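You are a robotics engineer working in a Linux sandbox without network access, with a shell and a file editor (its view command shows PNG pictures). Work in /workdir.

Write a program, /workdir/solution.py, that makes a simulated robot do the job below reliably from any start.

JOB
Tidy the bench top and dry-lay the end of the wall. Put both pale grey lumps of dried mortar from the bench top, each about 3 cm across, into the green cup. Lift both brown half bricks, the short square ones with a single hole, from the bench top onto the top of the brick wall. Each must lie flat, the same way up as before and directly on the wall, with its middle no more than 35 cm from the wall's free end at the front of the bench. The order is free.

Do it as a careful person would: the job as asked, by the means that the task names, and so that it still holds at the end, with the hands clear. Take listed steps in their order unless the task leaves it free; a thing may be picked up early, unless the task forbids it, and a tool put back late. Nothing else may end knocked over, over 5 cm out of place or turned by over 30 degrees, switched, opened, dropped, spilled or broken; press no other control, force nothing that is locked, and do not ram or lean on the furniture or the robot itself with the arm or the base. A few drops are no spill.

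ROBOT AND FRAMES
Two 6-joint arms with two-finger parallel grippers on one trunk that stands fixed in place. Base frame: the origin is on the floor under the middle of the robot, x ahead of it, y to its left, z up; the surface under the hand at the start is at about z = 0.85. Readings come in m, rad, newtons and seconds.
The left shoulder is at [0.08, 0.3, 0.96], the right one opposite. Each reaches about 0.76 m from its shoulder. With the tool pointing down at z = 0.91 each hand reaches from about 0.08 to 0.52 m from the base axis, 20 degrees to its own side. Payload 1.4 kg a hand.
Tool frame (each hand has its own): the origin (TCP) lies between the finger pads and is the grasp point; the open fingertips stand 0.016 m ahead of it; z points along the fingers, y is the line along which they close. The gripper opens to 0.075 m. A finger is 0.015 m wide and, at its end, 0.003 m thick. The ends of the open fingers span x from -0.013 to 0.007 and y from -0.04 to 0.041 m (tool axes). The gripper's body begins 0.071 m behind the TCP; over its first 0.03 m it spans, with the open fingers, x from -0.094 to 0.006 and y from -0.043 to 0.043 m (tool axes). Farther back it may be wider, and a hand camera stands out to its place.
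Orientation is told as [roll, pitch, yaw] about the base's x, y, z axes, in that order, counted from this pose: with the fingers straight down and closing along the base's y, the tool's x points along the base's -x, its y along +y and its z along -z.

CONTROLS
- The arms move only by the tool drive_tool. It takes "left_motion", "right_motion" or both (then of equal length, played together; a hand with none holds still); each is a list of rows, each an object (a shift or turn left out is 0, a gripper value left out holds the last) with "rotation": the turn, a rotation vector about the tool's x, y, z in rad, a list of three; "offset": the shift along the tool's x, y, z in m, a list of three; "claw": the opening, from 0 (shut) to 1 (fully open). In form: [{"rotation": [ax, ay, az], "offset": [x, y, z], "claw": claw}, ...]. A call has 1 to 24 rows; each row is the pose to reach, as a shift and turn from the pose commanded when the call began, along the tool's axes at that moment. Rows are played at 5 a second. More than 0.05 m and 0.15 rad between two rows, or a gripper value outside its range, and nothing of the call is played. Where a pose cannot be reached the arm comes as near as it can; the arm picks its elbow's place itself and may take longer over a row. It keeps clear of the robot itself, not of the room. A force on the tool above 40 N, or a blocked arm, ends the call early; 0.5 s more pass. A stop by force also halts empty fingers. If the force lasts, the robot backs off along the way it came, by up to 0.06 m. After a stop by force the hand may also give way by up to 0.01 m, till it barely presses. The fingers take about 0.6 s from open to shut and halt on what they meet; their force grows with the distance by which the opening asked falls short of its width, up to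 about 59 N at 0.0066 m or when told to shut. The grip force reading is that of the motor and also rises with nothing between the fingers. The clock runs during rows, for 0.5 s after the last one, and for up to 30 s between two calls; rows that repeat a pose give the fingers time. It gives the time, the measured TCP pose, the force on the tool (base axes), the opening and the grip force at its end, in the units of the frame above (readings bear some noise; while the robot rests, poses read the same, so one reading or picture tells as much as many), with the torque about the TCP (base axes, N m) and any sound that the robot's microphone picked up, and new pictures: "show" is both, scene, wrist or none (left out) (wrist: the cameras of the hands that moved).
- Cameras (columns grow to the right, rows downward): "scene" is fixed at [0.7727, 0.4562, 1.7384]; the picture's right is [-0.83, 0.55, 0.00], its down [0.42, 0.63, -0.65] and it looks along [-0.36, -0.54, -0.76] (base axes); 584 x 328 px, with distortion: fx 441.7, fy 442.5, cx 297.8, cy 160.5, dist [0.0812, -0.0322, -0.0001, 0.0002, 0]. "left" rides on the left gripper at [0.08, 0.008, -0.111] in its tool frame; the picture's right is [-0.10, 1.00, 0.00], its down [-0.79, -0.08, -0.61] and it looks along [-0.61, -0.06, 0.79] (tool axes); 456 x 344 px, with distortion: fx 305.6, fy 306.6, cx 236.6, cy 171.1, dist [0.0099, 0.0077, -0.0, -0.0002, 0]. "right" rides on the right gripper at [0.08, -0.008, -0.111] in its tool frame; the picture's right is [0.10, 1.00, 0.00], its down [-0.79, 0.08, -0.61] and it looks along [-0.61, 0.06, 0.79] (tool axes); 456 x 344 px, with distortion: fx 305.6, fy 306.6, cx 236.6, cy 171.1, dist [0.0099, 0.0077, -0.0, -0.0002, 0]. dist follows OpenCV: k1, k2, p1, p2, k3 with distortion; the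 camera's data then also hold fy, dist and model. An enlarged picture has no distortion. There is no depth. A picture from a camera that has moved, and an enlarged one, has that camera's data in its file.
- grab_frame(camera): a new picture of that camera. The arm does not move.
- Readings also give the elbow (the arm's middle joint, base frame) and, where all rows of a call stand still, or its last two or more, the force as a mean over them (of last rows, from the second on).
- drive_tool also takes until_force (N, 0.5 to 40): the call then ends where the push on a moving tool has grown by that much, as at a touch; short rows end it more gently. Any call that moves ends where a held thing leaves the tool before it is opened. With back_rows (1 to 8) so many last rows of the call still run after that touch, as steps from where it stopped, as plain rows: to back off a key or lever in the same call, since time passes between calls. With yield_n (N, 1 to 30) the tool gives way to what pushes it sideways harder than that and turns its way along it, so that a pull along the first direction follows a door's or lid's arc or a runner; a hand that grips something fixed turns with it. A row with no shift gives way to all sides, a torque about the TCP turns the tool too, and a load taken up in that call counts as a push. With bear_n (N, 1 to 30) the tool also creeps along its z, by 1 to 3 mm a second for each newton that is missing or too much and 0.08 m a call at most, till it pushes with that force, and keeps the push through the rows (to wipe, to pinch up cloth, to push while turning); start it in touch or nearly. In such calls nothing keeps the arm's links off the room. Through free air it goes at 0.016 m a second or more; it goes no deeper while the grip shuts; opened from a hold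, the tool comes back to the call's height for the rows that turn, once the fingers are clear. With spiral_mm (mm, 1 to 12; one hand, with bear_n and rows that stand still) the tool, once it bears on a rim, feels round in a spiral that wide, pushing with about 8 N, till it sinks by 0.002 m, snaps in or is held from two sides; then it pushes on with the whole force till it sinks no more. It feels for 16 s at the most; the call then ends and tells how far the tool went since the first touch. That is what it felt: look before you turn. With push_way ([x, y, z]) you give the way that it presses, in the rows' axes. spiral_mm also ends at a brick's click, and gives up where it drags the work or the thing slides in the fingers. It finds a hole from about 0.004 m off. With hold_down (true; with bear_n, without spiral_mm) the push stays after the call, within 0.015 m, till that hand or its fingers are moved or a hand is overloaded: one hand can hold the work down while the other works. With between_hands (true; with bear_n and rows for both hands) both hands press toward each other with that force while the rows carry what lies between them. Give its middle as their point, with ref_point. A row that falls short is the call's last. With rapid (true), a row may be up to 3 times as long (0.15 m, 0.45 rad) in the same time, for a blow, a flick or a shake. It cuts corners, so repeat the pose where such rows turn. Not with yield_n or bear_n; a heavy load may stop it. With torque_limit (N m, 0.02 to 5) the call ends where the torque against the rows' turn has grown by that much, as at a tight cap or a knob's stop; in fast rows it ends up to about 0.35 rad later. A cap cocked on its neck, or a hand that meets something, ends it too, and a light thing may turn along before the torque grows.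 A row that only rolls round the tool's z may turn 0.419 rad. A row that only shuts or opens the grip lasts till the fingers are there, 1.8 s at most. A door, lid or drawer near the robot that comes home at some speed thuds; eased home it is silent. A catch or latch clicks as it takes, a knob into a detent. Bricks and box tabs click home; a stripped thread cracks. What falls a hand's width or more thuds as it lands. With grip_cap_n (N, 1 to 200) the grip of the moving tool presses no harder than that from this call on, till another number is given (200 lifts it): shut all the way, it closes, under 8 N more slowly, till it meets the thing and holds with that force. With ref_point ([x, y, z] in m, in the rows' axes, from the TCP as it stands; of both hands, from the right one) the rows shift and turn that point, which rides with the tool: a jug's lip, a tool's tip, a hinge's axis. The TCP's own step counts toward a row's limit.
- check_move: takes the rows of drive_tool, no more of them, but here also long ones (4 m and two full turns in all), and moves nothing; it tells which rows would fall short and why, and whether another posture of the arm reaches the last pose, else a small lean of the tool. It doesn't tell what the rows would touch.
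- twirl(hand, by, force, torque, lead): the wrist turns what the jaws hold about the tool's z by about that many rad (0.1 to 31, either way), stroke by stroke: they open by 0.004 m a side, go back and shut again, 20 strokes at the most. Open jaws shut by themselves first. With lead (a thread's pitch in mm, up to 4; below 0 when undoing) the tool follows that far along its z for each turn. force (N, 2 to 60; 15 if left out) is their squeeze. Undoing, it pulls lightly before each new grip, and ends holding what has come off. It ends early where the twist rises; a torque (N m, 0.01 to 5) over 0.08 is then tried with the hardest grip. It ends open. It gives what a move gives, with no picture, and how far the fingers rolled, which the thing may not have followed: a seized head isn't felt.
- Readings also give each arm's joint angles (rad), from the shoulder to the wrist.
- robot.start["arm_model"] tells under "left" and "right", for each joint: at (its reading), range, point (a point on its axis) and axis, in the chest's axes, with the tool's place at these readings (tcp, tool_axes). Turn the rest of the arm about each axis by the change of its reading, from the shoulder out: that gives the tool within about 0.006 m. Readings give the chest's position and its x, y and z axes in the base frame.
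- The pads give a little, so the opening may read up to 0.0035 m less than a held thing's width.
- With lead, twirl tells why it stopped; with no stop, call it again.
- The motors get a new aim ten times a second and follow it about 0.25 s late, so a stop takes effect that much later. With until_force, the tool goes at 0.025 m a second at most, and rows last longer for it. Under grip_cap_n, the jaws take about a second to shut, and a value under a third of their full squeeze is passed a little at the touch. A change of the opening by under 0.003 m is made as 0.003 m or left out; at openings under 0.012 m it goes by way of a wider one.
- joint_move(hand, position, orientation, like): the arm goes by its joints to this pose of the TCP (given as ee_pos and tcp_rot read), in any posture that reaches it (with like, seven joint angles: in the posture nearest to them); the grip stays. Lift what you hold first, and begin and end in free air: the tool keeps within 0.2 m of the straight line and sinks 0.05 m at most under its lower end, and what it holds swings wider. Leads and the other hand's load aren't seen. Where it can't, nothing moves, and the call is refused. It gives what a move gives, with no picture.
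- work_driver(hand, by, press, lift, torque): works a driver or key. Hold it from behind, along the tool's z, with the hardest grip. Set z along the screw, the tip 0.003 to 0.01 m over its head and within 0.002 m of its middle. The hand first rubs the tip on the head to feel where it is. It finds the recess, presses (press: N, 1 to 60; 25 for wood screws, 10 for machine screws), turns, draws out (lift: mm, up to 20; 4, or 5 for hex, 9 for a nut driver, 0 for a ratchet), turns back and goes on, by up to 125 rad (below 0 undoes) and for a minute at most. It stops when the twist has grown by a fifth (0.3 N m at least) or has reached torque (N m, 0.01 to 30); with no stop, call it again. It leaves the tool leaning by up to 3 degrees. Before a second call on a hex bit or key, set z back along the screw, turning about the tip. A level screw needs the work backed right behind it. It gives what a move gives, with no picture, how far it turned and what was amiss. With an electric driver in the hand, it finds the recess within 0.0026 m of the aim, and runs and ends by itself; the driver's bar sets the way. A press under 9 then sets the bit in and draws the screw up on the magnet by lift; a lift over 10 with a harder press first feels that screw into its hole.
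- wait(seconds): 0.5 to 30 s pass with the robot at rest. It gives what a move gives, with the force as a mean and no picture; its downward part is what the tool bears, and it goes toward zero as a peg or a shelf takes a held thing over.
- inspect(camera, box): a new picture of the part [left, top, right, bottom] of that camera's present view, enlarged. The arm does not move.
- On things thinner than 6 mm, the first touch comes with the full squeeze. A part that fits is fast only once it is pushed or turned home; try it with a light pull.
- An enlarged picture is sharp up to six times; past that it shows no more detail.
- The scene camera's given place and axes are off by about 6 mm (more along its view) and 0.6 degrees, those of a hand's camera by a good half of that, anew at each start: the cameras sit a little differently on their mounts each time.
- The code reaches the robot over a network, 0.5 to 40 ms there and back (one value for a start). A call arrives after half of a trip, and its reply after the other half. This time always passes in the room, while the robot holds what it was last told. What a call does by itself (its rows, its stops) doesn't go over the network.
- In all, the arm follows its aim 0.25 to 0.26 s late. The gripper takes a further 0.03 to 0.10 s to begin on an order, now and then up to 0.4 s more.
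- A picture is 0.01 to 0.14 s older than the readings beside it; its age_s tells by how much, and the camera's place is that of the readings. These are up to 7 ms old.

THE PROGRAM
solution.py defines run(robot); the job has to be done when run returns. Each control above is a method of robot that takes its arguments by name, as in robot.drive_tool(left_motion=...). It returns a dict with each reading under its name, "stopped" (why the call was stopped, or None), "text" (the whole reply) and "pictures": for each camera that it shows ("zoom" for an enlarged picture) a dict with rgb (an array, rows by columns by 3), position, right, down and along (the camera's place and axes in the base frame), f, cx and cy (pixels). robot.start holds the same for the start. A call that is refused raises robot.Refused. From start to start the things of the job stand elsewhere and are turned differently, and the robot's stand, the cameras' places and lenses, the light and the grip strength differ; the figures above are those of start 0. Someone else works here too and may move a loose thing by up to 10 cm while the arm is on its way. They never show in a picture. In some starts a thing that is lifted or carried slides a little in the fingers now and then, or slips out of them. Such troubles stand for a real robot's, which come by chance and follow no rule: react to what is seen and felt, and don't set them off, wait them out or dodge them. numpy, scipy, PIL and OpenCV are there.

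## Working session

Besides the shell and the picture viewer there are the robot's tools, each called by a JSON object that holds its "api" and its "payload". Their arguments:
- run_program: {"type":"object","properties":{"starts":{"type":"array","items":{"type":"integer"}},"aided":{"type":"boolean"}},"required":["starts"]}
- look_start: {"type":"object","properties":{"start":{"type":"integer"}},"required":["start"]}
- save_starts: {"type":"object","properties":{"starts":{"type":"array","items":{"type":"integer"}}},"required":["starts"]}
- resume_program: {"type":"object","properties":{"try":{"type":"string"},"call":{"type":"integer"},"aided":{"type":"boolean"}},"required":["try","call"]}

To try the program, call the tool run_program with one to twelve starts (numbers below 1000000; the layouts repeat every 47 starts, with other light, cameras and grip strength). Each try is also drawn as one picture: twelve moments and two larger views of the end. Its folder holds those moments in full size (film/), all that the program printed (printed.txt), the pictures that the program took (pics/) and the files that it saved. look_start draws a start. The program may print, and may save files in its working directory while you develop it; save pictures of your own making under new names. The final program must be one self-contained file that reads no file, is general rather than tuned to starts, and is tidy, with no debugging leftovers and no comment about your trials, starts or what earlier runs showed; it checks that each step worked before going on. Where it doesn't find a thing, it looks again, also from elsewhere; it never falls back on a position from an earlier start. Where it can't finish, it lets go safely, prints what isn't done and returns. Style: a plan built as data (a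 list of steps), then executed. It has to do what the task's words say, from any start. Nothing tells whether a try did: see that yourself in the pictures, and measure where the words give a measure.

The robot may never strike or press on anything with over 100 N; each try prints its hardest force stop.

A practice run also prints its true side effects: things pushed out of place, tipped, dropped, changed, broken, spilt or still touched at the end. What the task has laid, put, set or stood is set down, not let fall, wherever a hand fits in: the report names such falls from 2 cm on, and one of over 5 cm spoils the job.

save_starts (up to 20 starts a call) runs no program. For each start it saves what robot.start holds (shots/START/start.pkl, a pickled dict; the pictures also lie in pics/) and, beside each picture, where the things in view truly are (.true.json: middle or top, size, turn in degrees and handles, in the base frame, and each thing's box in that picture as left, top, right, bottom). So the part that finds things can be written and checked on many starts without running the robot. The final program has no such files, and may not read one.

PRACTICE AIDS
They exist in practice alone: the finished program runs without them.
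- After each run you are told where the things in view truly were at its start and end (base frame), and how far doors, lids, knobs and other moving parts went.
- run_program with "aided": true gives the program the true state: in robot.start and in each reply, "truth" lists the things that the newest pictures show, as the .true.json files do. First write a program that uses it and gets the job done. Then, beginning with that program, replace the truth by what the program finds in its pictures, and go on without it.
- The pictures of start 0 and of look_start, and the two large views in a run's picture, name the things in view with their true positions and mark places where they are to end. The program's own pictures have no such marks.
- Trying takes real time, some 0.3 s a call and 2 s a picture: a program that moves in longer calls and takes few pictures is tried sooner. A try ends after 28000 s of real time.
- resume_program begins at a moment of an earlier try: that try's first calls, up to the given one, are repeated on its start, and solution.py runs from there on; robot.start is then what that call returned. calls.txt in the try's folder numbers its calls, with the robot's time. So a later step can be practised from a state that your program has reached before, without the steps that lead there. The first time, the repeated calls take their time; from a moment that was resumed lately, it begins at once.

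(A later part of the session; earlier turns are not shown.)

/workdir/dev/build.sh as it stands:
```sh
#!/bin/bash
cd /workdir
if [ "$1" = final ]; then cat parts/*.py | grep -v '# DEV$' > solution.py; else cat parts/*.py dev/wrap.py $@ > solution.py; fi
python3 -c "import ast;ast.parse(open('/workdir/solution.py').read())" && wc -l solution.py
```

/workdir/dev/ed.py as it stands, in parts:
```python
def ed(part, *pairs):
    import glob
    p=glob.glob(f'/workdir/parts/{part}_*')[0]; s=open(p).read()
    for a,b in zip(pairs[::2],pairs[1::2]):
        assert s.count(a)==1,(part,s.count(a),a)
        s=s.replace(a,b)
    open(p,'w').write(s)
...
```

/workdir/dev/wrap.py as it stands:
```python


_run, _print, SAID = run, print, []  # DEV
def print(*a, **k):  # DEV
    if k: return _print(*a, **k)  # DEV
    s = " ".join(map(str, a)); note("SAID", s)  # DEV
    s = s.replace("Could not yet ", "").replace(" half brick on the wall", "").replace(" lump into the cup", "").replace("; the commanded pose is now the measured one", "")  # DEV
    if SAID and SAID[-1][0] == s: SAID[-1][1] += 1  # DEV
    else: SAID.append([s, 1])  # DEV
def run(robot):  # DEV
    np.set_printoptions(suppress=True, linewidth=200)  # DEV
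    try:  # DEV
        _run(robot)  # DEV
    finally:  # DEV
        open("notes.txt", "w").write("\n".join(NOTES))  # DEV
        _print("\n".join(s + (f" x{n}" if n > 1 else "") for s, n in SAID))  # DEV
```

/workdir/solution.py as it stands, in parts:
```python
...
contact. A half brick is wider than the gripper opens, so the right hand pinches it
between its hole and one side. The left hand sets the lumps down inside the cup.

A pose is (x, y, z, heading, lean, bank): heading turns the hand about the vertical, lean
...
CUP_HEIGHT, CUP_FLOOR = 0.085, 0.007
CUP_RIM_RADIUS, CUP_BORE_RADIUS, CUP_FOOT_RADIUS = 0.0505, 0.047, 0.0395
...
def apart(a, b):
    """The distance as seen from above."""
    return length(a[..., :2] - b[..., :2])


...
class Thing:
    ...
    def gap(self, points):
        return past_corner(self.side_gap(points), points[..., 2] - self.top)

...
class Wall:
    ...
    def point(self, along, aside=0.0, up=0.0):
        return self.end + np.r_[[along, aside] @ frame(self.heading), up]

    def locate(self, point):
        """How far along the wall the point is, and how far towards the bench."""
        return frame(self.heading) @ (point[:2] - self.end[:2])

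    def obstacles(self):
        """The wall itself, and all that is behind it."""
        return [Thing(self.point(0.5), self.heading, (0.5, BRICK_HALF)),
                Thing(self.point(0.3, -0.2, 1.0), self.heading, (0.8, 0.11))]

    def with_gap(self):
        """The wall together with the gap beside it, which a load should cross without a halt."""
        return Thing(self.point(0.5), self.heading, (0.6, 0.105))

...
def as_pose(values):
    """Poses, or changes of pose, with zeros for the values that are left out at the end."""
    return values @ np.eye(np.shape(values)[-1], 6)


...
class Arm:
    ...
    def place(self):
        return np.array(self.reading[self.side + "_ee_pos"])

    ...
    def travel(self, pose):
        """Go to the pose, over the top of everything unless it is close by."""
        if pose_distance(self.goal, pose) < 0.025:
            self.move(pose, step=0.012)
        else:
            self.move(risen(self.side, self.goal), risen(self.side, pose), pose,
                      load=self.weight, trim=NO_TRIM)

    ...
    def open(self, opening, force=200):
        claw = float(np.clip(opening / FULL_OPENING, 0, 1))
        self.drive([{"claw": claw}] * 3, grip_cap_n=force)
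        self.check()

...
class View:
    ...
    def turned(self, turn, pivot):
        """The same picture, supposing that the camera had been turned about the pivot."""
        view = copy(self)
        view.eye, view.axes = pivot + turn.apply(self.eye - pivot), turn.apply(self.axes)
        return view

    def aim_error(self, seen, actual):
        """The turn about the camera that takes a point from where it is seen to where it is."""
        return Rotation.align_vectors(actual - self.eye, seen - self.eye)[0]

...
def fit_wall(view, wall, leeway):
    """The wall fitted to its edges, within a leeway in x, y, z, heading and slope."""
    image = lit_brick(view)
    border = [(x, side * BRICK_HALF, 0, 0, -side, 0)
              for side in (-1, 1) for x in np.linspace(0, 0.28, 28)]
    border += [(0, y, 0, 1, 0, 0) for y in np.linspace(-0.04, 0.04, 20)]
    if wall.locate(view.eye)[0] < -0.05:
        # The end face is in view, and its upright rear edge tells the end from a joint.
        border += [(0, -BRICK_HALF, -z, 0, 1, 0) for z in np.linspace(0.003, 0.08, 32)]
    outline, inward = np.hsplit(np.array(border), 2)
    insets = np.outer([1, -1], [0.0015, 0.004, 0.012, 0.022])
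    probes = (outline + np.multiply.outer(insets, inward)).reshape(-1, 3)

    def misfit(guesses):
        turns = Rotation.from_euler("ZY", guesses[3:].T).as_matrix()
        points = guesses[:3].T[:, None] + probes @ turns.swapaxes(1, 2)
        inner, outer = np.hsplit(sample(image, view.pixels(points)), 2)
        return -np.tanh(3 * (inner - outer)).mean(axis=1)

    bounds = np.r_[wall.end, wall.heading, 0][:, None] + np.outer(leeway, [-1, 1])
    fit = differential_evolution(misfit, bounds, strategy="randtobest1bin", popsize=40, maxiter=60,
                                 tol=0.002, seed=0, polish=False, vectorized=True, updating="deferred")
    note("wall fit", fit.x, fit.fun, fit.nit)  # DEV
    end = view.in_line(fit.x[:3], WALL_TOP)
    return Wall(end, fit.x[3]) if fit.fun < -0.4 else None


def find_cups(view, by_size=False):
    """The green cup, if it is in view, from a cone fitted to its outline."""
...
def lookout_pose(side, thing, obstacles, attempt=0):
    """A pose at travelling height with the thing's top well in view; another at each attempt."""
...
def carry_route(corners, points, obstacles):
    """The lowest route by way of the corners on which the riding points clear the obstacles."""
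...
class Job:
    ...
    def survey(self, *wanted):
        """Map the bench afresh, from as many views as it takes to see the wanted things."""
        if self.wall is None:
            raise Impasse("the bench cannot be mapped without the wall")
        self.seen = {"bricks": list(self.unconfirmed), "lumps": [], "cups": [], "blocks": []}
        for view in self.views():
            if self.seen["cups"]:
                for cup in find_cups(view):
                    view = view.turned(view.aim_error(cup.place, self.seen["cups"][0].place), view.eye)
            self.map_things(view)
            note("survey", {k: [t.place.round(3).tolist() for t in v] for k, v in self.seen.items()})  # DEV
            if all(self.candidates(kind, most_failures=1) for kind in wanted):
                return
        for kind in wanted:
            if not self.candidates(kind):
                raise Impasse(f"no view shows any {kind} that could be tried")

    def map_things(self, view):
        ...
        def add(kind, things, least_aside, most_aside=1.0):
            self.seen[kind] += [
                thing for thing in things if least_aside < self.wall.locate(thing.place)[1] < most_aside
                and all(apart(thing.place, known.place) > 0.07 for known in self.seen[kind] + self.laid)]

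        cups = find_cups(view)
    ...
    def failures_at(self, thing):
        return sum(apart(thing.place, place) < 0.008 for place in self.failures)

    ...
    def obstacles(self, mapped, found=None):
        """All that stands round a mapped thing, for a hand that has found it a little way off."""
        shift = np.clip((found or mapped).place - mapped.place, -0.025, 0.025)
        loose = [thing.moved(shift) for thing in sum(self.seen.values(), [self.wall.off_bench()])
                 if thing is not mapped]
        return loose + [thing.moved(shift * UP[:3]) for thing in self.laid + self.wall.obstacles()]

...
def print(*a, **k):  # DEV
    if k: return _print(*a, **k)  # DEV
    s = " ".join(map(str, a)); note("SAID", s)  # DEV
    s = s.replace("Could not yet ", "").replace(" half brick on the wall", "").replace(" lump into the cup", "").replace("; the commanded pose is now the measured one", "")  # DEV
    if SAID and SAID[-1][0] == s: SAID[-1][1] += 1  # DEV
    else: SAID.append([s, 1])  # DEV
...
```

{"api": "run_program", "payload": {"starts": [235,236,237,238,239,240,241,242,243,244,245,246]}}

```text
start 235: the program ran to its end; ended at 294 s after 209 calls; force stops 0; side effects: none; picture: runs/053_start235/film.png
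truly, at the start (base frame, m): mortar dropping middle [0.504, -0.114, 0.86], turned -133.0 degrees; mixing cup middle [0.512, 0.122, 0.893], turned -149.0 degrees; mortar dropping middle [0.452, 0.011, 0.858], turned -155.0 degrees; half brick middle [0.557, -0.311, 0.878], turned -81.0 degrees; brick wall top top [0.5, -0.491, 0.894], turned -90.0 degrees; half brick middle [0.596, -0.13, 0.878], turned -90.0 degrees; mortared block middle [0.711, 0.235, 0.887], turned -88.0 degrees; concrete block middle [0.711, -0.02, 0.878], turned -87.0 degrees
truly, at the end (base frame, m): mortar dropping middle [0.523, 0.137, 0.869], turned -46.0 degrees; mixing cup middle [0.512, 0.122, 0.893], turned -149.0 degrees; mortar dropping middle [0.514, 0.123, 0.862], turned 144.0 degrees; half brick middle [0.485, -0.488, 0.922], turned -92.0 degrees; half brick middle [0.366, -0.489, 0.922], turned -92.0 degrees
The job is done.

start 236: the program ran to its end; ended at 290 s after 215 calls; force stops 0; side effects: none; picture: runs/053_start236/film.png
truly, at the start (base frame, m): mortar dropping middle [0.332, 0.078, 0.86], turned 121.0 degrees; mixing cup middle [0.42, 0.222, 0.893], turned 170.0 degrees; mortar dropping middle [0.444, 0.038, 0.858], turned 65.0 degrees; half brick middle [0.46, -0.254, 0.878], turned -74.0 degrees; brick wall top top [0.5, -0.441, 0.894], turned -90.0 degrees; half brick middle [0.421, -0.085, 0.878], turned -90.0 degrees; mortared block middle [0.625, 0.285, 0.887], turned -88.0 degrees; face brick middle [0.625, 0.54, 0.878], turned -94.0 degrees; concrete block middle [0.625, 0.03, 0.878], turned -87.0 degrees; jointing iron middle [0.735, 0.607, 0.864], turned 88.0 degrees; brick trowel middle [0.836, 0.066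, 0.883], turned -22.0 degrees
truly, at the end (base frame, m): mortar dropping middle [0.426, 0.216, 0.864], turned 128.0 degrees; mixing cup middle [0.423, 0.221, 0.893], turned 166.0 degrees; mortar dropping middle [0.426, 0.226, 0.877], turned 11.0 degrees; half brick middle [0.479, -0.441, 0.922], turned -88.0 degrees; brick wall top top [0.5, -0.441, 0.894], turned -90.0 degrees; half brick middle [0.359, -0.439, 0.922], turned -88.0 degrees
lay one: stopped in row 11 (right hand): the held thing left the tool
lay the other: it is no longer where it was mapped
The job is done.

start 237: the program ran to its end; ended at 267 s after 196 calls; force stops 0; side effects: none; picture: runs/053_start237/film.png
truly, at the start (base frame, m): mortar dropping middle [0.524, 0.039, 0.86], turned -80.0 degrees; mixing cup middle [0.482, 0.157, 0.893], turned -88.0 degrees; mortar dropping middle [0.582, 0.0, 0.858], turned 176.0 degrees; half brick middle [0.596, -0.319, 0.878], turned -52.0 degrees; brick wall top top [0.55, -0.491, 0.894], turned -90.0 degrees; half brick middle [0.575, -0.126, 0.878], turned 4.0 degrees; mortared block middle [0.77, 0.235, 0.887], turned -88.0 degrees
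truly, at the end (base frame, m): mortar dropping middle [0.504, 0.151, 0.864], turned -138.0 degrees; mixing cup middle [0.482, 0.157, 0.893], turned -88.0 degrees; mortar dropping middle [0.468, 0.162, 0.862], turned 157.0 degrees; half brick middle [0.525, -0.493, 0.922], turned -88.0 degrees; half brick middle [0.404, -0.491, 0.922], turned 2.0 degrees
The job is done.

start 238: the program ran to its end; ended at 267 s after 189 calls; force stops 0; side effects: none; picture: runs/053_start238/film.png
truly, at the start (base frame, m): mortar dropping middle [0.425, -0.087, 0.86], turned 79.0 degrees; mixing cup middle [0.526, 0.287, 0.893], turned 16.0 degrees; mortar dropping middle [0.494, 0.191, 0.858], turned -79.0 degrees; half brick middle [0.539, -0.148, 0.878], turned 137.0 degrees; brick wall top top [0.6, -0.441, 0.894], turned -90.0 degrees; half brick middle [0.549, 0.013, 0.878], turned 92.0 degrees; mortared block middle [0.671, 0.285, 0.887], turned -88.0 degrees; concrete block middle [0.671, 0.03, 0.878], turned -87.0 degrees; face brick middle [0.671, 0.54, 0.878], turned -94.0 degrees
truly, at the end (base frame, m): mortar dropping middle [0.555, 0.298, 0.867], turned 113.0 degrees; mixing cup middle [0.53, 0.286, 0.893], turned 22.0 degrees; mortar dropping middle [0.526, 0.288, 0.862], turned -156.0 degrees; half brick middle [0.582, -0.443, 0.922], turned 90.0 degrees; half brick middle [0.456, -0.442, 0.922], turned 92.0 degrees
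The job is done.

start 239: the program ran to its end; ended at 282 s after 201 calls; force stops 0; side effects: none; picture: runs/053_start239/film.png
truly, at the start (base frame, m): mortar dropping middle [0.409, 0.042, 0.86], turned 170.0 degrees; mixing cup middle [0.434, 0.283, 0.893], turned 98.0 degrees; mortar dropping middle [0.517, 0.149, 0.858], turned 36.0 degrees; half brick middle [0.591, -0.261, 0.878], turned 177.0 degrees; brick wall top top [0.55, -0.441, 0.894], turned -90.0 degrees; half brick middle [0.417, -0.124, 0.878], turned -32.0 degrees; mortared block middle [0.61, 0.285, 0.887], turned -88.0 degrees; face brick middle [0.61, 0.54, 0.878], turned -94.0 degrees; concrete block middle [0.61, 0.03, 0.878], turned -87.0 degrees; jointing iron middle [0.72, 0.607, 0.864], turned 88.0 degrees; brick trowel middle [0.821, 0.066, 0.883], turned -22.0 degrees
truly, at the end (base frame, m): mortar dropping middle [0.424, 0.276, 0.871], turned 180.0 degrees; mixing cup middle [0.434, 0.283, 0.893], turned 98.0 degrees; mortar dropping middle [0.437, 0.286, 0.862], turned 18.0 degrees; half brick middle [0.542, -0.437, 0.922], turned -178.0 degrees; half brick middle [0.427, -0.44, 0.922], turned -88.0 degrees
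lay the other: it is no longer where it was mapped
The job is done.

start 240: the program ran to its end; ended at 380 s after 266 calls; force stops 0; side effects: none; picture: runs/053_start240/film.png
truly, at the start (base frame, m): mortar dropping middle [0.521, 0.206, 0.86], turned 92.0 degrees; mixing cup middle [0.569, 0.318, 0.893], turned 160.0 degrees; mortar dropping middle [0.529, 0.012, 0.858], turned 124.0 degrees; half brick middle [0.525, -0.189, 0.878], turned -31.0 degrees; brick wall top top [0.55, -0.391, 0.894], turned -90.0 degrees; half brick middle [0.654, -0.03, 0.878], turned -90.0 degrees; mortared block middle [0.769, 0.335, 0.887], turned -88.0 degrees; concrete block middle [0.769, 0.08, 0.878], turned -87.0 degrees
truly, at the end (base frame, m): mortar dropping middle [0.557, 0.327, 0.869], turned 32.0 degrees; mixing cup middle [0.569, 0.318, 0.893], turned 160.0 degrees; mortar dropping middle [0.579, 0.318, 0.862], turned 170.0 degrees; half brick middle [0.534, -0.384, 0.922], turned -92.0 degrees; half brick middle [0.415, -0.386, 0.922], turned -92.0 degrees
truly, parts that move: emergency stop slides from 0 (shut) to 8 (open) mm: 0 at the start, 0 to 0 on the way, 0 at the end; agitator switch turns from -40 (shut) to 40 (open) degrees: -40 at the start, -40 to -40 on the way, -40 at the end
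lay the other: stopped in row 7 (right hand): the held thing left the tool
The job is done.

start 241: the program ran to its end; ended at 313 s after 223 calls; force stops 0; side effects: none; picture: runs/053_start241/film.png
truly, at the start (base frame, m): mortar dropping middle [0.388, 0.053, 0.86], turned -36.0 degrees; mixing cup middle [0.437, 0.265, 0.893], turned 113.0 degrees; mortar dropping middle [0.439, 0.074, 0.858], turned -111.0 degrees; half brick middle [0.604, -0.245, 0.878], turned 131.0 degrees; brick wall top top [0.55, -0.441, 0.894], turned -90.0 degrees; half brick middle [0.411, -0.086, 0.878], turned 52.0 degrees; mortared block middle [0.608, 0.285, 0.887], turned -88.0 degrees; face brick middle [0.608, 0.54, 0.878], turned -94.0 degrees; concrete block middle [0.608, 0.03, 0.878], turned -87.0 degrees; jointing iron middle [0.718, 0.607, 0.864], turned 88.0 degrees; brick trowel middle [0.819, 0.066, 0.883], turned -22.0 degrees
truly, at the end (base frame, m): mortar dropping middle [0.436, 0.266, 0.864], turned -39.0 degrees; mixing cup middle [0.437, 0.265, 0.893], turned 113.0 degrees; mortar dropping middle [0.417, 0.263, 0.868], turned -15.0 degrees; half brick middle [0.418, -0.438, 0.922], turned 87.0 degrees; half brick middle [0.539, -0.437, 0.922], turned -3.0 degrees
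put the other: the fingers closed to 18 mm, which is no proper hold
The job is done.

start 242: the program ran to its end; ended at 301 s after 223 calls; force stops 0; side effects: none; picture: runs/053_start242/film.png
truly, at the start (base frame, m): mortar dropping middle [0.537, 0.117, 0.86], turned 122.0 degrees; mixing cup middle [0.533, 0.293, 0.893], turned -12.0 degrees; mortar dropping middle [0.651, 0.146, 0.858], turned -70.0 degrees; half brick middle [0.611, -0.158, 0.878], turned 13.0 degrees; brick wall top top [0.65, -0.391, 0.894], turned -90.0 degrees; half brick middle [0.538, 0.015, 0.878], turned 34.0 degrees; mortared block middle [0.734, 0.335, 0.887], turned -88.0 degrees; concrete block middle [0.734, 0.08, 0.878], turned -87.0 degrees; face brick middle [0.734, 0.59, 0.878], turned -94.0 degrees
truly, at the end (base frame, m): mortar dropping middle [0.532, 0.293, 0.864], turned 166.0 degrees; mixing cup middle [0.533, 0.293, 0.893], turned -12.0 degrees; mortar dropping middle [0.507, 0.31, 0.865], turned 179.0 degrees; half brick middle [0.516, -0.389, 0.922], turned -2.0 degrees; half brick middle [0.634, -0.391, 0.922], turned -2.0 degrees
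lay one: stopped in row 7 (right hand): the held thing left the tool
The job is done.

start 243: the program ran to its end; ended at 418 s after 290 calls; force stops 0; side effects: none; picture: runs/053_start243/film.png
truly, at the start (base frame, m): mortar dropping middle [0.54, -0.04, 0.86], turned -80.0 degrees; mixing cup middle [0.588, 0.268, 0.893], turned 70.0 degrees; mortar dropping middle [0.636, 0.073, 0.858], turned -178.0 degrees; half brick middle [0.556, -0.212, 0.878], turned 116.0 degrees; brick wall top top [0.65, -0.391, 0.894], turned -90.0 degrees; half brick middle [0.708, -0.101, 0.878], turned 149.0 degrees; mortared block middle [0.743, 0.335, 0.887], turned -88.0 degrees; concrete block middle [0.743, 0.08, 0.878], turned -87.0 degrees
truly, at the end (base frame, m): mortar dropping middle [0.591, 0.266, 0.864], turned -41.0 degrees; mixing cup middle [0.588, 0.268, 0.893], turned 70.0 degrees; mortar dropping middle [0.619, 0.274, 0.865], turned 65.0 degrees; half brick middle [0.646, -0.39, 0.922], turned 90.0 degrees; half brick middle [0.525, -0.388, 0.922], turned 92.0 degrees
lay the other: stopped in row 6 (right hand): the held thing left the tool
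The job is done.

start 244: the program ran to its end; ended at 303 s after 219 calls; force stops 0; side effects: none; picture: runs/053_start244/film.png
truly, at the start (base frame, m): mortar dropping middle [0.601, 0.109, 0.86], turned -80.0 degrees; mixing cup middle [0.577, 0.256, 0.893], turned -171.0 degrees; mortar dropping middle [0.485, 0.141, 0.858], turned 162.0 degrees; half brick middle [0.506, -0.18, 0.878], turned 162.0 degrees; brick wall top top [0.65, -0.391, 0.894], turned -90.0 degrees; half brick middle [0.553, -0.015, 0.878], turned -45.0 degrees; mortared block middle [0.734, 0.335, 0.887], turned -88.0 degrees; concrete block middle [0.734, 0.08, 0.878], turned -87.0 degrees; face brick middle [0.734, 0.59, 0.878], turned -94.0 degrees
truly, at the end (base frame, m): mortar dropping middle [0.553, 0.263, 0.861], turned -145.0 degrees; mixing cup middle [0.577, 0.256, 0.893], turned -171.0 degrees; mortar dropping middle [0.591, 0.258, 0.862], turned 158.0 degrees; half brick middle [0.644, -0.392, 0.922], turned -179.0 degrees; half brick middle [0.519, -0.39, 0.922], turned -88.0 degrees
lay the other: stopped in row 7 (right hand): the held thing left the tool
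The job is done.

start 245: the program ran to its end; ended at 262 s after 186 calls; force stops 0; side effects: none; picture: runs/053_start245/film.png
truly, at the start (base frame, m): mortar dropping middle [0.412, -0.026, 0.86], turned 149.0 degrees; mixing cup middle [0.424, 0.192, 0.893], turned 2.0 degrees; mortar dropping middle [0.46, -0.032, 0.858], turned -91.0 degrees; half brick middle [0.433, -0.297, 0.878], turned 5.0 degrees; brick wall top top [0.5, -0.491, 0.894], turned -90.0 degrees; half brick middle [0.44, -0.14, 0.878], turned 4.0 degrees; mortared block middle [0.665, 0.197, 0.887], turned -88.0 degrees; face brick middle [0.665, 0.452, 0.878], turned -94.0 degrees; concrete block middle [0.665, -0.058, 0.878], turned -87.0 degrees
truly, at the end (base frame, m): mortar dropping middle [0.42, 0.192, 0.864], turned 160.0 degrees; mixing cup middle [0.424, 0.192, 0.893], turned 2.0 degrees; mortar dropping middle [0.416, 0.198, 0.878], turned -32.0 degrees; half brick middle [0.487, -0.487, 0.922], turned -2.0 degrees; half brick middle [0.368, -0.489, 0.922], turned -2.0 degrees
The job is done.

start 246: the program ran to its end; ended at 298 s after 208 calls; force stops 0; side effects: none; picture: runs/053_start246/film.png
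truly, at the start (base frame, m): mortar dropping middle [0.386, 0.073, 0.86], turned -103.0 degrees; mixing cup middle [0.443, 0.272, 0.893], turned 52.0 degrees; mortar dropping middle [0.418, 0.133, 0.858], turned 128.0 degrees; half brick middle [0.566, -0.274, 0.878], turned -159.0 degrees; brick wall top top [0.55, -0.441, 0.894], turned -90.0 degrees; half brick middle [0.496, 0.006, 0.878], turned 170.0 degrees; mortared block middle [0.614, 0.285, 0.887], turned -88.0 degrees; concrete block middle [0.614, 0.03, 0.878], turned -87.0 degrees; face brick middle [0.614, 0.54, 0.878], turned -94.0 degrees
truly, at the end (base frame, m): mortar dropping middle [0.436, 0.271, 0.864], turned -138.0 degrees; mixing cup middle [0.443, 0.272, 0.893], turned 52.0 degrees; mortar dropping middle [0.471, 0.274, 0.861], turned 18.0 degrees; half brick middle [0.53, -0.43, 0.922], turned -179.0 degrees; brick wall top top [0.55, -0.441, 0.894], turned -90.0 degrees; half brick middle [0.411, -0.431, 0.922], turned 91.0 degrees
put one: the fingers closed to 19 mm, which is no proper hold
The job is done.
```

```bash
cd /workdir; dev/build.sh final; python3 -m pyflakes solution.py 2>&1 | head; python3 -m pycodestyle --max-line-length=110 solution.py 2>&1 | head -20; awk 'length>100{print FILENAME":"FNR": "length}' solution.py | wc -l; awk 'length>105{print FNR": "length}' solution.py; grep -n "DEV\|note(\|DEBUG\|dbg\|nrows" solution.py; python3 - <<'EOF'
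import ast,re
src=open('/workdir/solution.py').read()
t=ast.parse(src)
names=set()
for n in ast.walk(t):
    if isinstance(n,(ast.FunctionDef,ast.ClassDef)): names.add(n.name)
    if isinstance(n,ast.Name) and isinstance(n.ctx,ast.Store): names.add(n.id)
    if isinstance(n,ast.Attribute) and isinstance(n.ctx,ast.Store): names.add(n.attr)
    if isinstance(n,ast.alias): names.add(n.asname or n.name)
    if isinstance(n,ast.arg): names.add(n.arg)
for n in sorted(names):
    if len(re.findall(r'\b'+re.escape(n)+r'\b',src))<2: print('once',n)
# unused locals / args
for f in ast.walk(t):
    if isinstance(f,ast.FunctionDef):
        st={n.id for n in ast.walk(f) if isinstance(n,ast.Name) and isinstance(n.ctx,ast.Store)}|{a.arg for a in f.args.args}
        ld={n.id for n in ast.walk(f) if isinstance(n,ast.Name) and isinstance(n.ctx,ast.Load)}
        for x in st-ld-{'_','self'}: print('unused',f.name,x)
print(re.findall(r'\n{4,}',src), [i for i,l in enumerate(src.split('\n')) if l.rstrip()!=l])
EOF
sed -n 60,85p solution.py; tail -c 300 solution.py
```

```text
1516 solution.py
python3.13: No module named pyflakes
python3.13: No module named pycodestyle
10
1318: 106
[] []
AWKWARD, TRIES, PASSES = 0.3, 7, 2
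LOOKOUTS = [("right", (0.30, -0.15, 1.10, 0.4, 0.3)), ("left", (0.30, 0.15, 1.10, -0.3, 0.3)),
            ("right", (0.30, -0.38, 1.10, -0.1, 0.3)), ("left", (0.30, 0.30, 1.10, 0.0, 0.3)),
            ("right", (0.46, -0.18, 1.06, 1.1, 0.35)), ("left", (0.46, 0.30, 1.06, -0.9, 0.35))]

# Pictures.
LIGHT, WARMTH, GREEN = range(3)
CELL, TRUST_IN_HAND = 0.002, 0.8


Choice = namedtuple("Choice", "cost route")


class Setback(Exception):
    """A step did not have the effect that it should have had."""


class Impasse(Setback):
    """A step cannot be done as things stand."""


# ---------------------------------------------------------------- shapes

def unit(angle):
    return np.stack([np.cos(angle), np.sin(angle)], axis=-1)

b = Job(robot)
    for _ in range(PASSES):
        job.failures.clear()
        for step in PLAN:
            carry_out(job, step)
    left = dict.fromkeys(step.aim for step in PLAN if not step.is_done(job))
    print("Not done, or not confirmed: " + "; ".join(left) if left else "The job is done.")
```

```bash
cd /workdir; for f in parts/*.py; do grep -v '# DEV$' $f | awk -v f=$f 'length>100{print f": "$0}'; done; cat dev/ed.py
```

```text
parts/2_shapes.py:         """A half brick as it roughly lies once it has fallen into that gap, abreast of the point."""
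parts/5_view.py:     """For each possible error in a hand camera's place, how well the dark fingertips bear it out."""
parts/6_find.py:                                  tol=0.002, seed=0, polish=False, vectorized=True, updating="deferred")
parts/7_plan.py:         route = carry_route(flat + as_pose([level.place, spot]), foot, [*obstacles, wall.with_gap()])
parts/7_plan.py:     bore = CUP_BORE_RADIUS + placed[..., 2].clip(max=0) * (CUP_RIM_RADIUS - CUP_FOOT_RADIUS) / CUP_HEIGHT
parts/8_job.py:                     view = view.turned(view.aim_error(cup.place, self.seen["cups"][0].place), view.eye)
parts/8_job.py:                 thing for thing in things if least_aside < self.wall.locate(thing.place)[1] < most_aside
parts/8_job.py:                 and all(apart(thing.place, known.place) > 0.07 for known in self.seen[kind] + self.laid)]
parts/8_job.py:         arm.travel(lookout_pose(arm.side, expected, self.obstacles(expected), self.failures_at(expected)))
parts/8_job.py:         """If a brick that slipped by the wall is not on the bench, fetch it out of the gap there."""
def ed(part, *pairs):
    import glob
    p=glob.glob(f'/workdir/parts/{part}_*')[0]; s=open(p).read()
    for a,b in zip(pairs[::2],pairs[1::2]):
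        assert s.count(a)==1,(part,s.count(a),a)
        s=s.replace(a,b)
    open(p,'w').write(s)
def cut(part,a,b,new=''):
    import glob
    p=glob.glob(f'/workdir/parts/{part}_*')[0]; s=open(p).read(); i=s.index(a); j=s.index(b,i); open(p,'w').write(s[:i]+new+s[j:])
```

```bash
cd /workdir/dev; cat > r.py <<'EOF'
from ed import *
ed(2, '"""A half brick as it roughly lies once it has fallen into that gap, abreast of the point."""',
      '"""Roughly how a half brick lies that has fallen into that gap, abreast of the point."""')
ed(5, '''"""For each possible error in a hand camera's place, how well the dark fingertips bear it out."""''',
      '''"""How well the dark fingertips bear out each possible error in a hand camera's place."""''')
ed(6, '''    fit = differential_evolution(misfit, bounds, strategy="randtobest1bin", popsize=40, maxiter=60,
                                 tol=0.002, seed=0, polish=False, vectorized=True, updating="deferred")
''', '''    fit = differential_evolution(
        misfit, bounds, strategy="randtobest1bin", popsize=40, maxiter=60, tol=0.002, seed=0,
        polish=False, vectorized=True, updating="deferred")
''')
ed(7, '''        route = carry_route(flat + as_pose([level.place, spot]), foot, [*obstacles, wall.with_gap()])
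''', '''        corners = flat + as_pose([level.place, spot])
        route = carry_route(corners, foot, [*obstacles, wall.with_gap()])
''', '''    bore = CUP_BORE_RADIUS + placed[..., 2].clip(max=0) * (CUP_RIM_RADIUS - CUP_FOOT_RADIUS) / CUP_HEIGHT
''', '''    taper = (CUP_RIM_RADIUS - CUP_FOOT_RADIUS) / CUP_HEIGHT
    bore = CUP_BORE_RADIUS + taper * placed[..., 2].clip(max=0)
''')
ed(8, '''            if self.seen["cups"]:
                for cup in find_cups(view):
                    view = view.turned(view.aim_error(cup.place, self.seen["cups"][0].place), view.eye)
''', '''            for known in self.seen["cups"]:
                for cup in find_cups(view):
                    view = view.turned(view.aim_error(cup.place, known.place), view.eye)
''', '''            self.seen[kind] += [
                thing for thing in things if least_aside < self.wall.locate(thing.place)[1] < most_aside
                and all(apart(thing.place, known.place) > 0.07 for known in self.seen[kind] + self.laid)]
''', '''            known = self.seen[kind] + self.laid
            self.seen[kind] += [thing for thing in things
                                if least_aside < self.wall.locate(thing.place)[1] < most_aside
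                                and all(apart(thing.place, other.place) > 0.07 for other in known)]
''', '''        arm.travel(lookout_pose(arm.side, expected, self.obstacles(expected), self.failures_at(expected)))
''', '''        attempt = self.failures_at(expected)
        arm.travel(lookout_pose(arm.side, expected, self.obstacles(expected), attempt))
''', '''"""If a brick that slipped by the wall is not on the bench, fetch it out of the gap there."""''',
'''"""If a brick that slipped by the wall is not on the bench, fetch it out of the gap."""''')
EOF
python3 r.py; cd ..; dev/build.sh final; awk 'length>100' solution.py | wc -l; cp -r parts dev/parts_054
```

```text
1521 solution.py
0
```

{"api": "run_program", "payload": {"starts": [247,248,249,250,251,252,253,254,255,256,257,258]}}

```text
start 247: the program ran to its end; ended at 276 s after 209 calls; force stops 0; side effects: none; picture: runs/054_start247/film.png
truly, at the start (base frame, m): mortar dropping middle [0.434, -0.104, 0.86], turned -129.0 degrees; mixing cup middle [0.414, 0.105, 0.893], turned -177.0 degrees; mortar dropping middle [0.553, 0.006, 0.858], turned 2.0 degrees; half brick middle [0.525, -0.239, 0.878], turned 107.0 degrees; brick wall top top [0.55, -0.441, 0.894], turned -90.0 degrees; half brick middle [0.575, -0.091, 0.878], turned 106.0 degrees; mortared block middle [0.715, 0.246, 0.887], turned -88.0 degrees; face brick middle [0.715, 0.501, 0.878], turned -94.0 degrees; concrete block middle [0.715, -0.009, 0.878], turned -87.0 degrees
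truly, at the end (base frame, m): mixing cup middle [0.414, 0.105, 0.893], turned -177.0 degrees; mortar dropping middle [0.393, 0.1, 0.86], turned -164.0 degrees; half brick middle [0.537, -0.445, 0.922], turned 94.0 degrees; half brick middle [0.415, -0.444, 0.922], turned 94.0 degrees
The job is done.

start 248: the program ran to its end; ended at 345 s after 253 calls; force stops 0; side effects: none; picture: runs/054_start248/film.png
truly, at the start (base frame, m): mortar dropping middle [0.515, -0.053, 0.86], turned 156.0 degrees; mixing cup middle [0.563, 0.242, 0.893], turned 36.0 degrees; mortar dropping middle [0.59, 0.078, 0.858], turned 47.0 degrees; half brick middle [0.598, -0.189, 0.878], turned -158.0 degrees; brick wall top top [0.65, -0.391, 0.894], turned -90.0 degrees; half brick middle [0.6, -0.03, 0.878], turned -90.0 degrees; mortared block middle [0.715, 0.335, 0.887], turned -88.0 degrees; concrete block middle [0.715, 0.08, 0.878], turned -87.0 degrees; face brick middle [0.715, 0.59, 0.878], turned -94.0 degrees
truly, at the end (base frame, m): mortar dropping middle [0.582, 0.224, 0.865], turned -101.0 degrees; mixing cup middle [0.563, 0.242, 0.893], turned 36.0 degrees; mortar dropping middle [0.562, 0.244, 0.862], turned 46.0 degrees; half brick middle [0.66, -0.398, 0.922], turned -177.0 degrees; brick wall top top [0.65, -0.391, 0.894], turned -90.0 degrees; half brick middle [0.524, -0.396, 0.922], turned -87.0 degrees
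Could not yet lay one half brick on the wall: it is no longer where it was mapped
The job is done.

start 249: the program ran to its end; ended at 270 s after 200 calls; force stops 0; side effects: none; picture: runs/054_start249/film.png
truly, at the start (base frame, m): mortar dropping middle [0.379, 0.116, 0.86], turned -99.0 degrees; mixing cup middle [0.555, 0.288, 0.893], turned 79.0 degrees; mortar dropping middle [0.456, 0.028, 0.858], turned -141.0 degrees; half brick middle [0.466, -0.231, 0.878], turned -173.0 degrees; brick wall top top [0.5, -0.441, 0.894], turned -90.0 degrees; half brick middle [0.521, -0.083, 0.878], turned -7.0 degrees; mortared block middle [0.709, 0.285, 0.887], turned -88.0 degrees; face brick middle [0.709, 0.54, 0.878], turned -94.0 degrees; concrete block middle [0.709, 0.03, 0.878], turned -87.0 degrees
truly, at the end (base frame, m): mortar dropping middle [0.568, 0.288, 0.864], turned -36.0 degrees; mixing cup middle [0.555, 0.288, 0.893], turned 79.0 degrees; mortar dropping middle [0.53, 0.279, 0.861], turned 36.0 degrees; half brick middle [0.495, -0.448, 0.922], turned -177.0 degrees; half brick middle [0.378, -0.449, 0.922], turned 2.0 degrees
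truly, parts that move: agitator switch turns from -40 (shut) to 40 (open) degrees: -40 at the start, -40 to -40 on the way, -40 at the end; emergency stop slides from 0 (shut) to 8 (open) mm: 0 at the start, 0 to 0 on the way, 0 at the end
The job is done.

start 250: the program ran to its end; ended at 280 s after 202 calls; force stops 0; side effects: none; picture: runs/054_start250/film.png
truly, at the start (base frame, m): mortar dropping middle [0.445, 0.097, 0.86], turned -145.0 degrees; mixing cup middle [0.61, 0.204, 0.893], turned 54.0 degrees; mortar dropping middle [0.596, 0.032, 0.858], turned 75.0 degrees; half brick middle [0.528, -0.251, 0.878], turned 93.0 degrees; brick wall top top [0.55, -0.441, 0.894], turned -90.0 degrees; half brick middle [0.6, -0.111, 0.878], turned -108.0 degrees; mortared block middle [0.781, 0.285, 0.887], turned -88.0 degrees
truly, at the end (base frame, m): mortar dropping middle [0.63, 0.2, 0.864], turned 164.0 degrees; mixing cup middle [0.61, 0.204, 0.893], turned 54.0 degrees; mortar dropping middle [0.612, 0.216, 0.865], turned 47.0 degrees; half brick middle [0.529, -0.436, 0.922], turned 89.0 degrees; half brick middle [0.409, -0.436, 0.922], turned -89.0 degrees
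truly, parts that move: emergency stop slides from 0 (shut) to 8 (open) mm: 0 at the start, 0 to 0 on the way, 0 at the end
The job is done.

start 251: the program ran to its end; ended at 268 s after 192 calls; force stops 0; side effects: none; picture: runs/054_start251/film.png
truly, at the start (base frame, m): mortar dropping middle [0.366, -0.07, 0.86], turned -169.0 degrees; mixing cup middle [0.38, 0.142, 0.893], turned -99.0 degrees; mortar dropping middle [0.507, 0.128, 0.858], turned -131.0 degrees; half brick middle [0.378, -0.178, 0.878], turned 148.0 degrees; brick wall top top [0.5, -0.441, 0.894], turned -90.0 degrees; half brick middle [0.455, -0.044, 0.878], turned -88.0 degrees; mortared block middle [0.607, 0.285, 0.887], turned -88.0 degrees; face brick middle [0.607, 0.54, 0.878], turned -94.0 degrees; concrete block middle [0.607, 0.03, 0.878], turned -87.0 degrees; jointing iron middle [0.717, 0.607, 0.864], turned 88.0 degrees
truly, at the end (base frame, m): mortar dropping middle [0.374, 0.144, 0.864], turned -72.0 degrees; mixing cup middle [0.379, 0.14, 0.893], turned -97.0 degrees; mortar dropping middle [0.35, 0.148, 0.863], turned -77.0 degrees; half brick middle [0.491, -0.448, 0.922], turned 89.0 degrees; half brick middle [0.37, -0.447, 0.922], turned -90.0 degrees
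The job is done.

start 252: the program ran to its end; ended at 304 s after 218 calls; force stops 0; side effects: none; picture: runs/054_start252/film.png
truly, at the start (base frame, m): mortar dropping middle [0.526, 0.033, 0.86], turned -118.0 degrees; mixing cup middle [0.514, 0.256, 0.893], turned 2.0 degrees; mortar dropping middle [0.438, -0.017, 0.858], turned -120.0 degrees; half brick middle [0.586, -0.257, 0.878], turned 159.0 degrees; brick wall top top [0.6, -0.441, 0.894], turned -90.0 degrees; half brick middle [0.651, -0.131, 0.878], turned 93.0 degrees; mortared block middle [0.656, 0.285, 0.887], turned -88.0 degrees; concrete block middle [0.656, 0.03, 0.878], turned -87.0 degrees; face brick middle [0.656, 0.54, 0.878], turned -94.0 degrees
truly, at the end (base frame, m): mortar dropping middle [0.489, 0.268, 0.864], turned -165.0 degrees; mixing cup middle [0.514, 0.256, 0.893], turned 2.0 degrees; mortar dropping middle [0.516, 0.254, 0.862], turned -133.0 degrees; half brick middle [0.568, -0.437, 0.922], turned -178.0 degrees; brick wall top top [0.6, -0.441, 0.894], turned -90.0 degrees; half brick middle [0.453, -0.438, 0.922], turned 93.0 degrees
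The job is done.

start 253: the program ran to its end; ended at 241 s after 172 calls; force stops 0; side effects: none; picture: runs/054_start253/film.png
truly, at the start (base frame, m): mortar dropping middle [0.445, 0.082, 0.86], turned 36.0 degrees; mixing cup middle [0.454, 0.263, 0.893], turned -117.0 degrees; mortar dropping middle [0.523, 0.03, 0.858], turned -17.0 degrees; half brick middle [0.451, -0.242, 0.878], turned 74.0 degrees; brick wall top top [0.5, -0.441, 0.894], turned -90.0 degrees; half brick middle [0.468, -0.075, 0.878], turned -95.0 degrees; mortared block middle [0.699, 0.285, 0.887], turned -88.0 degrees
truly, at the end (base frame, m): mortar dropping middle [0.445, 0.269, 0.864], turned 12.0 degrees; mixing cup middle [0.448, 0.266, 0.893], turned -122.0 degrees; mortar dropping middle [0.466, 0.243, 0.86], turned 45.0 degrees; half brick middle [0.49, -0.443, 0.922], turned 91.0 degrees; brick wall top top [0.5, -0.441, 0.894], turned -90.0 degrees; half brick middle [0.375, -0.443, 0.922], turned -89.0 degrees
The job is done.

start 254: the program ran to its end; ended at 300 s after 222 calls; force stops 0; side effects: none; picture: runs/054_start254/film.png
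truly, at the start (base frame, m): mortar dropping middle [0.449, -0.006, 0.86], turned 86.0 degrees; mixing cup middle [0.511, 0.281, 0.893], turned 102.0 degrees; mortar dropping middle [0.492, 0.14, 0.858], turned -88.0 degrees; half brick middle [0.505, -0.197, 0.878], turned -74.0 degrees; brick wall top top [0.5, -0.391, 0.894], turned -90.0 degrees; half brick middle [0.553, -0.037, 0.878], turned 27.0 degrees; mortared block middle [0.718, 0.335, 0.887], turned -88.0 degrees; concrete block middle [0.718, 0.08, 0.878], turned -87.0 degrees
truly, at the end (base frame, m): mortar dropping middle [0.513, 0.281, 0.864], turned 162.0 degrees; mixing cup middle [0.511, 0.28, 0.893], turned 102.0 degrees; mortar dropping middle [0.538, 0.294, 0.862], turned -87.0 degrees; half brick middle [0.485, -0.384, 0.922], turned -90.0 degrees; half brick middle [0.367, -0.386, 0.922], turned -1.0 degrees
Could not yet lay one half brick on the wall: the hand's camera does not show the half brick
Could not yet lay the other half brick on the wall: stopped in row 7 (right hand): the held thing left the tool; the commanded pose is now the measured one
The job is done.

start 255: the program ran to its end; ended at 275 s after 198 calls; force stops 0; side effects: none; picture: runs/054_start255/film.png
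truly, at the start (base frame, m): mortar dropping middle [0.451, -0.015, 0.86], turned 89.0 degrees; mixing cup middle [0.416, 0.175, 0.893], turned 98.0 degrees; mortar dropping middle [0.586, 0.096, 0.858], turned -41.0 degrees; half brick middle [0.572, -0.202, 0.878], turned -141.0 degrees; brick wall top top [0.55, -0.391, 0.894], turned -90.0 degrees; half brick middle [0.582, -0.058, 0.878], turned -111.0 degrees; mortared block middle [0.715, 0.293, 0.887], turned -88.0 degrees; face brick middle [0.715, 0.548, 0.878], turned -94.0 degrees; concrete block middle [0.715, 0.038, 0.878], turned -87.0 degrees
truly, at the end (base frame, m): mortar dropping middle [0.413, 0.176, 0.864], turned 121.0 degrees; mixing cup middle [0.416, 0.175, 0.893], turned 98.0 degrees; mortar dropping middle [0.438, 0.178, 0.863], turned -79.0 degrees; half brick middle [0.524, -0.381, 0.922], turned -179.0 degrees; brick wall top top [0.55, -0.391, 0.894], turned -90.0 degrees; half brick middle [0.404, -0.384, 0.922], turned -178.0 degrees
The job is done.

start 256: the program ran to its end; ended at 262 s after 188 calls; force stops 0; side effects: none; picture: runs/054_start256/film.png
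truly, at the start (base frame, m): mortar dropping middle [0.383, 0.043, 0.86], turned -65.0 degrees; mixing cup middle [0.474, 0.247, 0.893], turned -74.0 degrees; mortar dropping middle [0.432, 0.095, 0.858], turned 148.0 degrees; half brick middle [0.526, -0.195, 0.878], turned -56.0 degrees; brick wall top top [0.5, -0.391, 0.894], turned -90.0 degrees; half brick middle [0.513, -0.046, 0.878], turned 99.0 degrees; mortared block middle [0.665, 0.301, 0.887], turned -88.0 degrees; concrete block middle [0.665, 0.046, 0.878], turned -87.0 degrees; face brick middle [0.665, 0.556, 0.878], turned -94.0 degrees
truly, at the end (base frame, m): mortar dropping middle [0.468, 0.251, 0.873], turned -9.0 degrees; mixing cup middle [0.474, 0.247, 0.893], turned -74.0 degrees; mortar dropping middle [0.485, 0.247, 0.862], turned 156.0 degrees; half brick middle [0.499, -0.401, 0.922], turned -91.0 degrees; half brick middle [0.383, -0.395, 0.922], turned 90.0 degrees
Could not yet lay the other half brick on the wall: it is no longer where it was mapped
The job is done.

start 257: the program ran to its end; ended at 288 s after 206 calls; force stops 0; side effects: none; picture: runs/054_start257/film.png
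truly, at the start (base frame, m): mortar dropping middle [0.399, -0.06, 0.86], turned -178.0 degrees; mixing cup middle [0.485, 0.31, 0.893], turned 7.0 degrees; mortar dropping middle [0.527, 0.178, 0.858], turned -94.0 degrees; half brick middle [0.509, -0.275, 0.878], turned 95.0 degrees; brick wall top top [0.5, -0.441, 0.894], turned -90.0 degrees; half brick middle [0.558, -0.046, 0.878], turned 142.0 degrees; mortared block middle [0.694, 0.285, 0.887], turned -88.0 degrees; concrete block middle [0.694, 0.03, 0.878], turned -87.0 degrees
truly, at the end (base frame, m): mortar dropping middle [0.482, 0.309, 0.864], turned -175.0 degrees; mixing cup middle [0.485, 0.31, 0.893], turned 7.0 degrees; mortar dropping middle [0.481, 0.315, 0.878], turned -153.0 degrees; half brick middle [0.493, -0.441, 0.922], turned 94.0 degrees; half brick middle [0.375, -0.443, 0.922], turned 94.0 degrees
truly, parts that move: emergency stop slides from 0 (shut) to 8 (open) mm: 0 at the start, 0 to 0 on the way, 0 at the end
Could not yet lay the other half brick on the wall: stopped in row 6 (right hand): the held thing left the tool; the commanded pose is now the measured one
The job is done.

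start 258: the program ran to its end; ended at 339 s after 248 calls; force stops 0; side effects: none; picture: runs/054_start258/film.png
truly, at the start (base frame, m): mortar dropping middle [0.459, 0.014, 0.86], turned 158.0 degrees; mixing cup middle [0.431, 0.261, 0.893], turned -102.0 degrees; mortar dropping middle [0.478, 0.078, 0.858], turned -95.0 degrees; half brick middle [0.405, -0.266, 0.878], turned -119.0 degrees; brick wall top top [0.55, -0.441, 0.894], turned -90.0 degrees; half brick middle [0.468, -0.094, 0.878], turned -158.0 degrees; mortared block middle [0.65, 0.285, 0.887], turned -88.0 degrees; face brick middle [0.65, 0.54, 0.878], turned -94.0 degrees; concrete block middle [0.65, 0.03, 0.878], turned -87.0 degrees
truly, at the end (base frame, m): mortar dropping middle [0.43, 0.234, 0.863], turned 176.0 degrees; mixing cup middle [0.432, 0.261, 0.893], turned -101.0 degrees; mortar dropping middle [0.428, 0.265, 0.862], turned -12.0 degrees; half brick middle [0.546, -0.446, 0.922], turned -89.0 degrees; half brick middle [0.431, -0.444, 0.922], turned -178.0 degrees
Could not yet lay the other half brick on the wall: stopped in row 7 (right hand): the held thing left the tool; the commanded pose is now the measured one
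The job is done.
```

```bash
cd /workdir; ls runs/054_start247/pics | tail -8; cat runs/054_start247/printed.txt; ls runs/054_start247 runs/054_start247/film
```

```text
217_right.json
217_right.png
220_right.json
220_right.png
223_right.json
223_right.png
240_right.json
240_right.png
The job is done.
runs/054_start247:
calls.txt
film
film.png
pics
printed.txt
solution.py

runs/054_start247/film:
00_0s.png
01_19s.png
02_36s.png
03_58s.png
04_77s.png
05_96s.png
06_118s.png
07_140s.png
08_166s.png
09_208s.png
10_245s.png
11_276s.png
```

View /workdir/runs/054_start247/film.png

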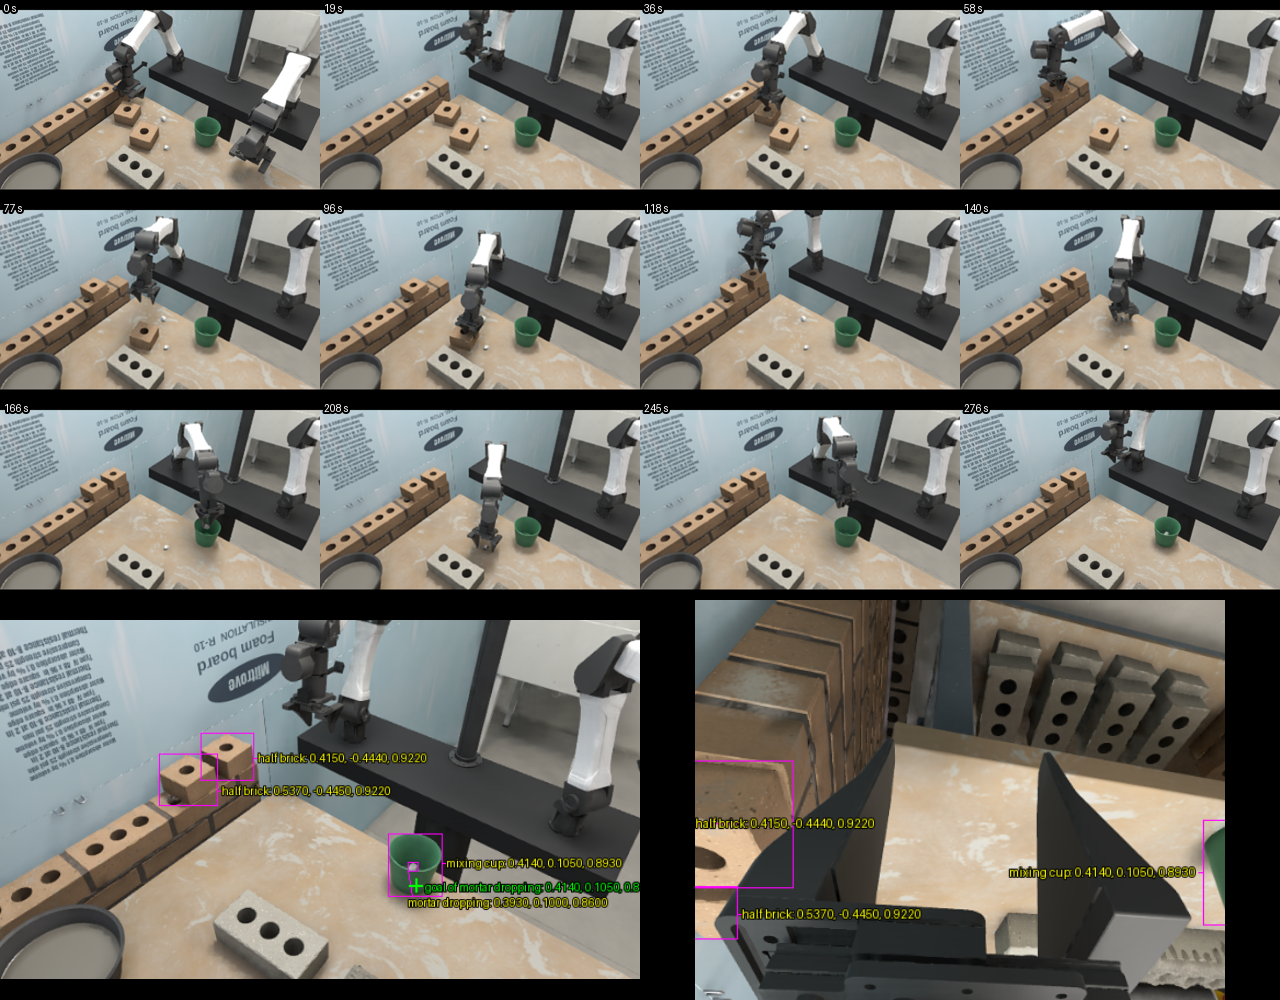

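View /workdir/runs/054_start247/pics/240_right.png

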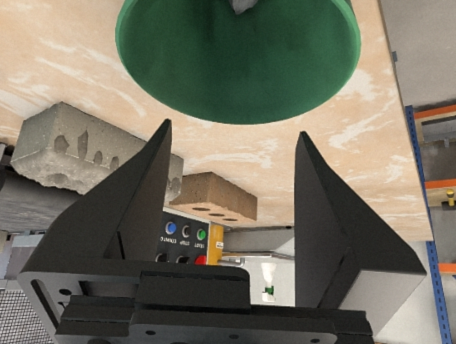

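```bash
cd /workdir/dev; cat > r.py <<'EOF'
from ed import *
ed(1, '''between its hole and one side. The left hand sets the lumps down inside the cup.
''', '''between its hole and one side. The hand that reaches best sets each lump down in the cup.
''')
EOF
python3 r.py; cd ..; dev/build.sh final; head -12 solution.py
```

```text
1521 solution.py
"""Lay two half bricks on the end of a wall and put two mortar lumps into a cup.

The scene camera maps the bench, and a hand's camera corrects the aim before each
contact. A half brick is wider than the gripper opens, so the right hand pinches it
between its hole and one side. The hand that reaches best sets each lump down in the cup.

A pose is (x, y, z, heading, lean, bank): heading turns the hand about the vertical, lean
tips the fingers forward from straight down, and bank tips the hand over to its right.
"""
from collections import namedtuple
from contextlib import suppress
from copy import copy
```

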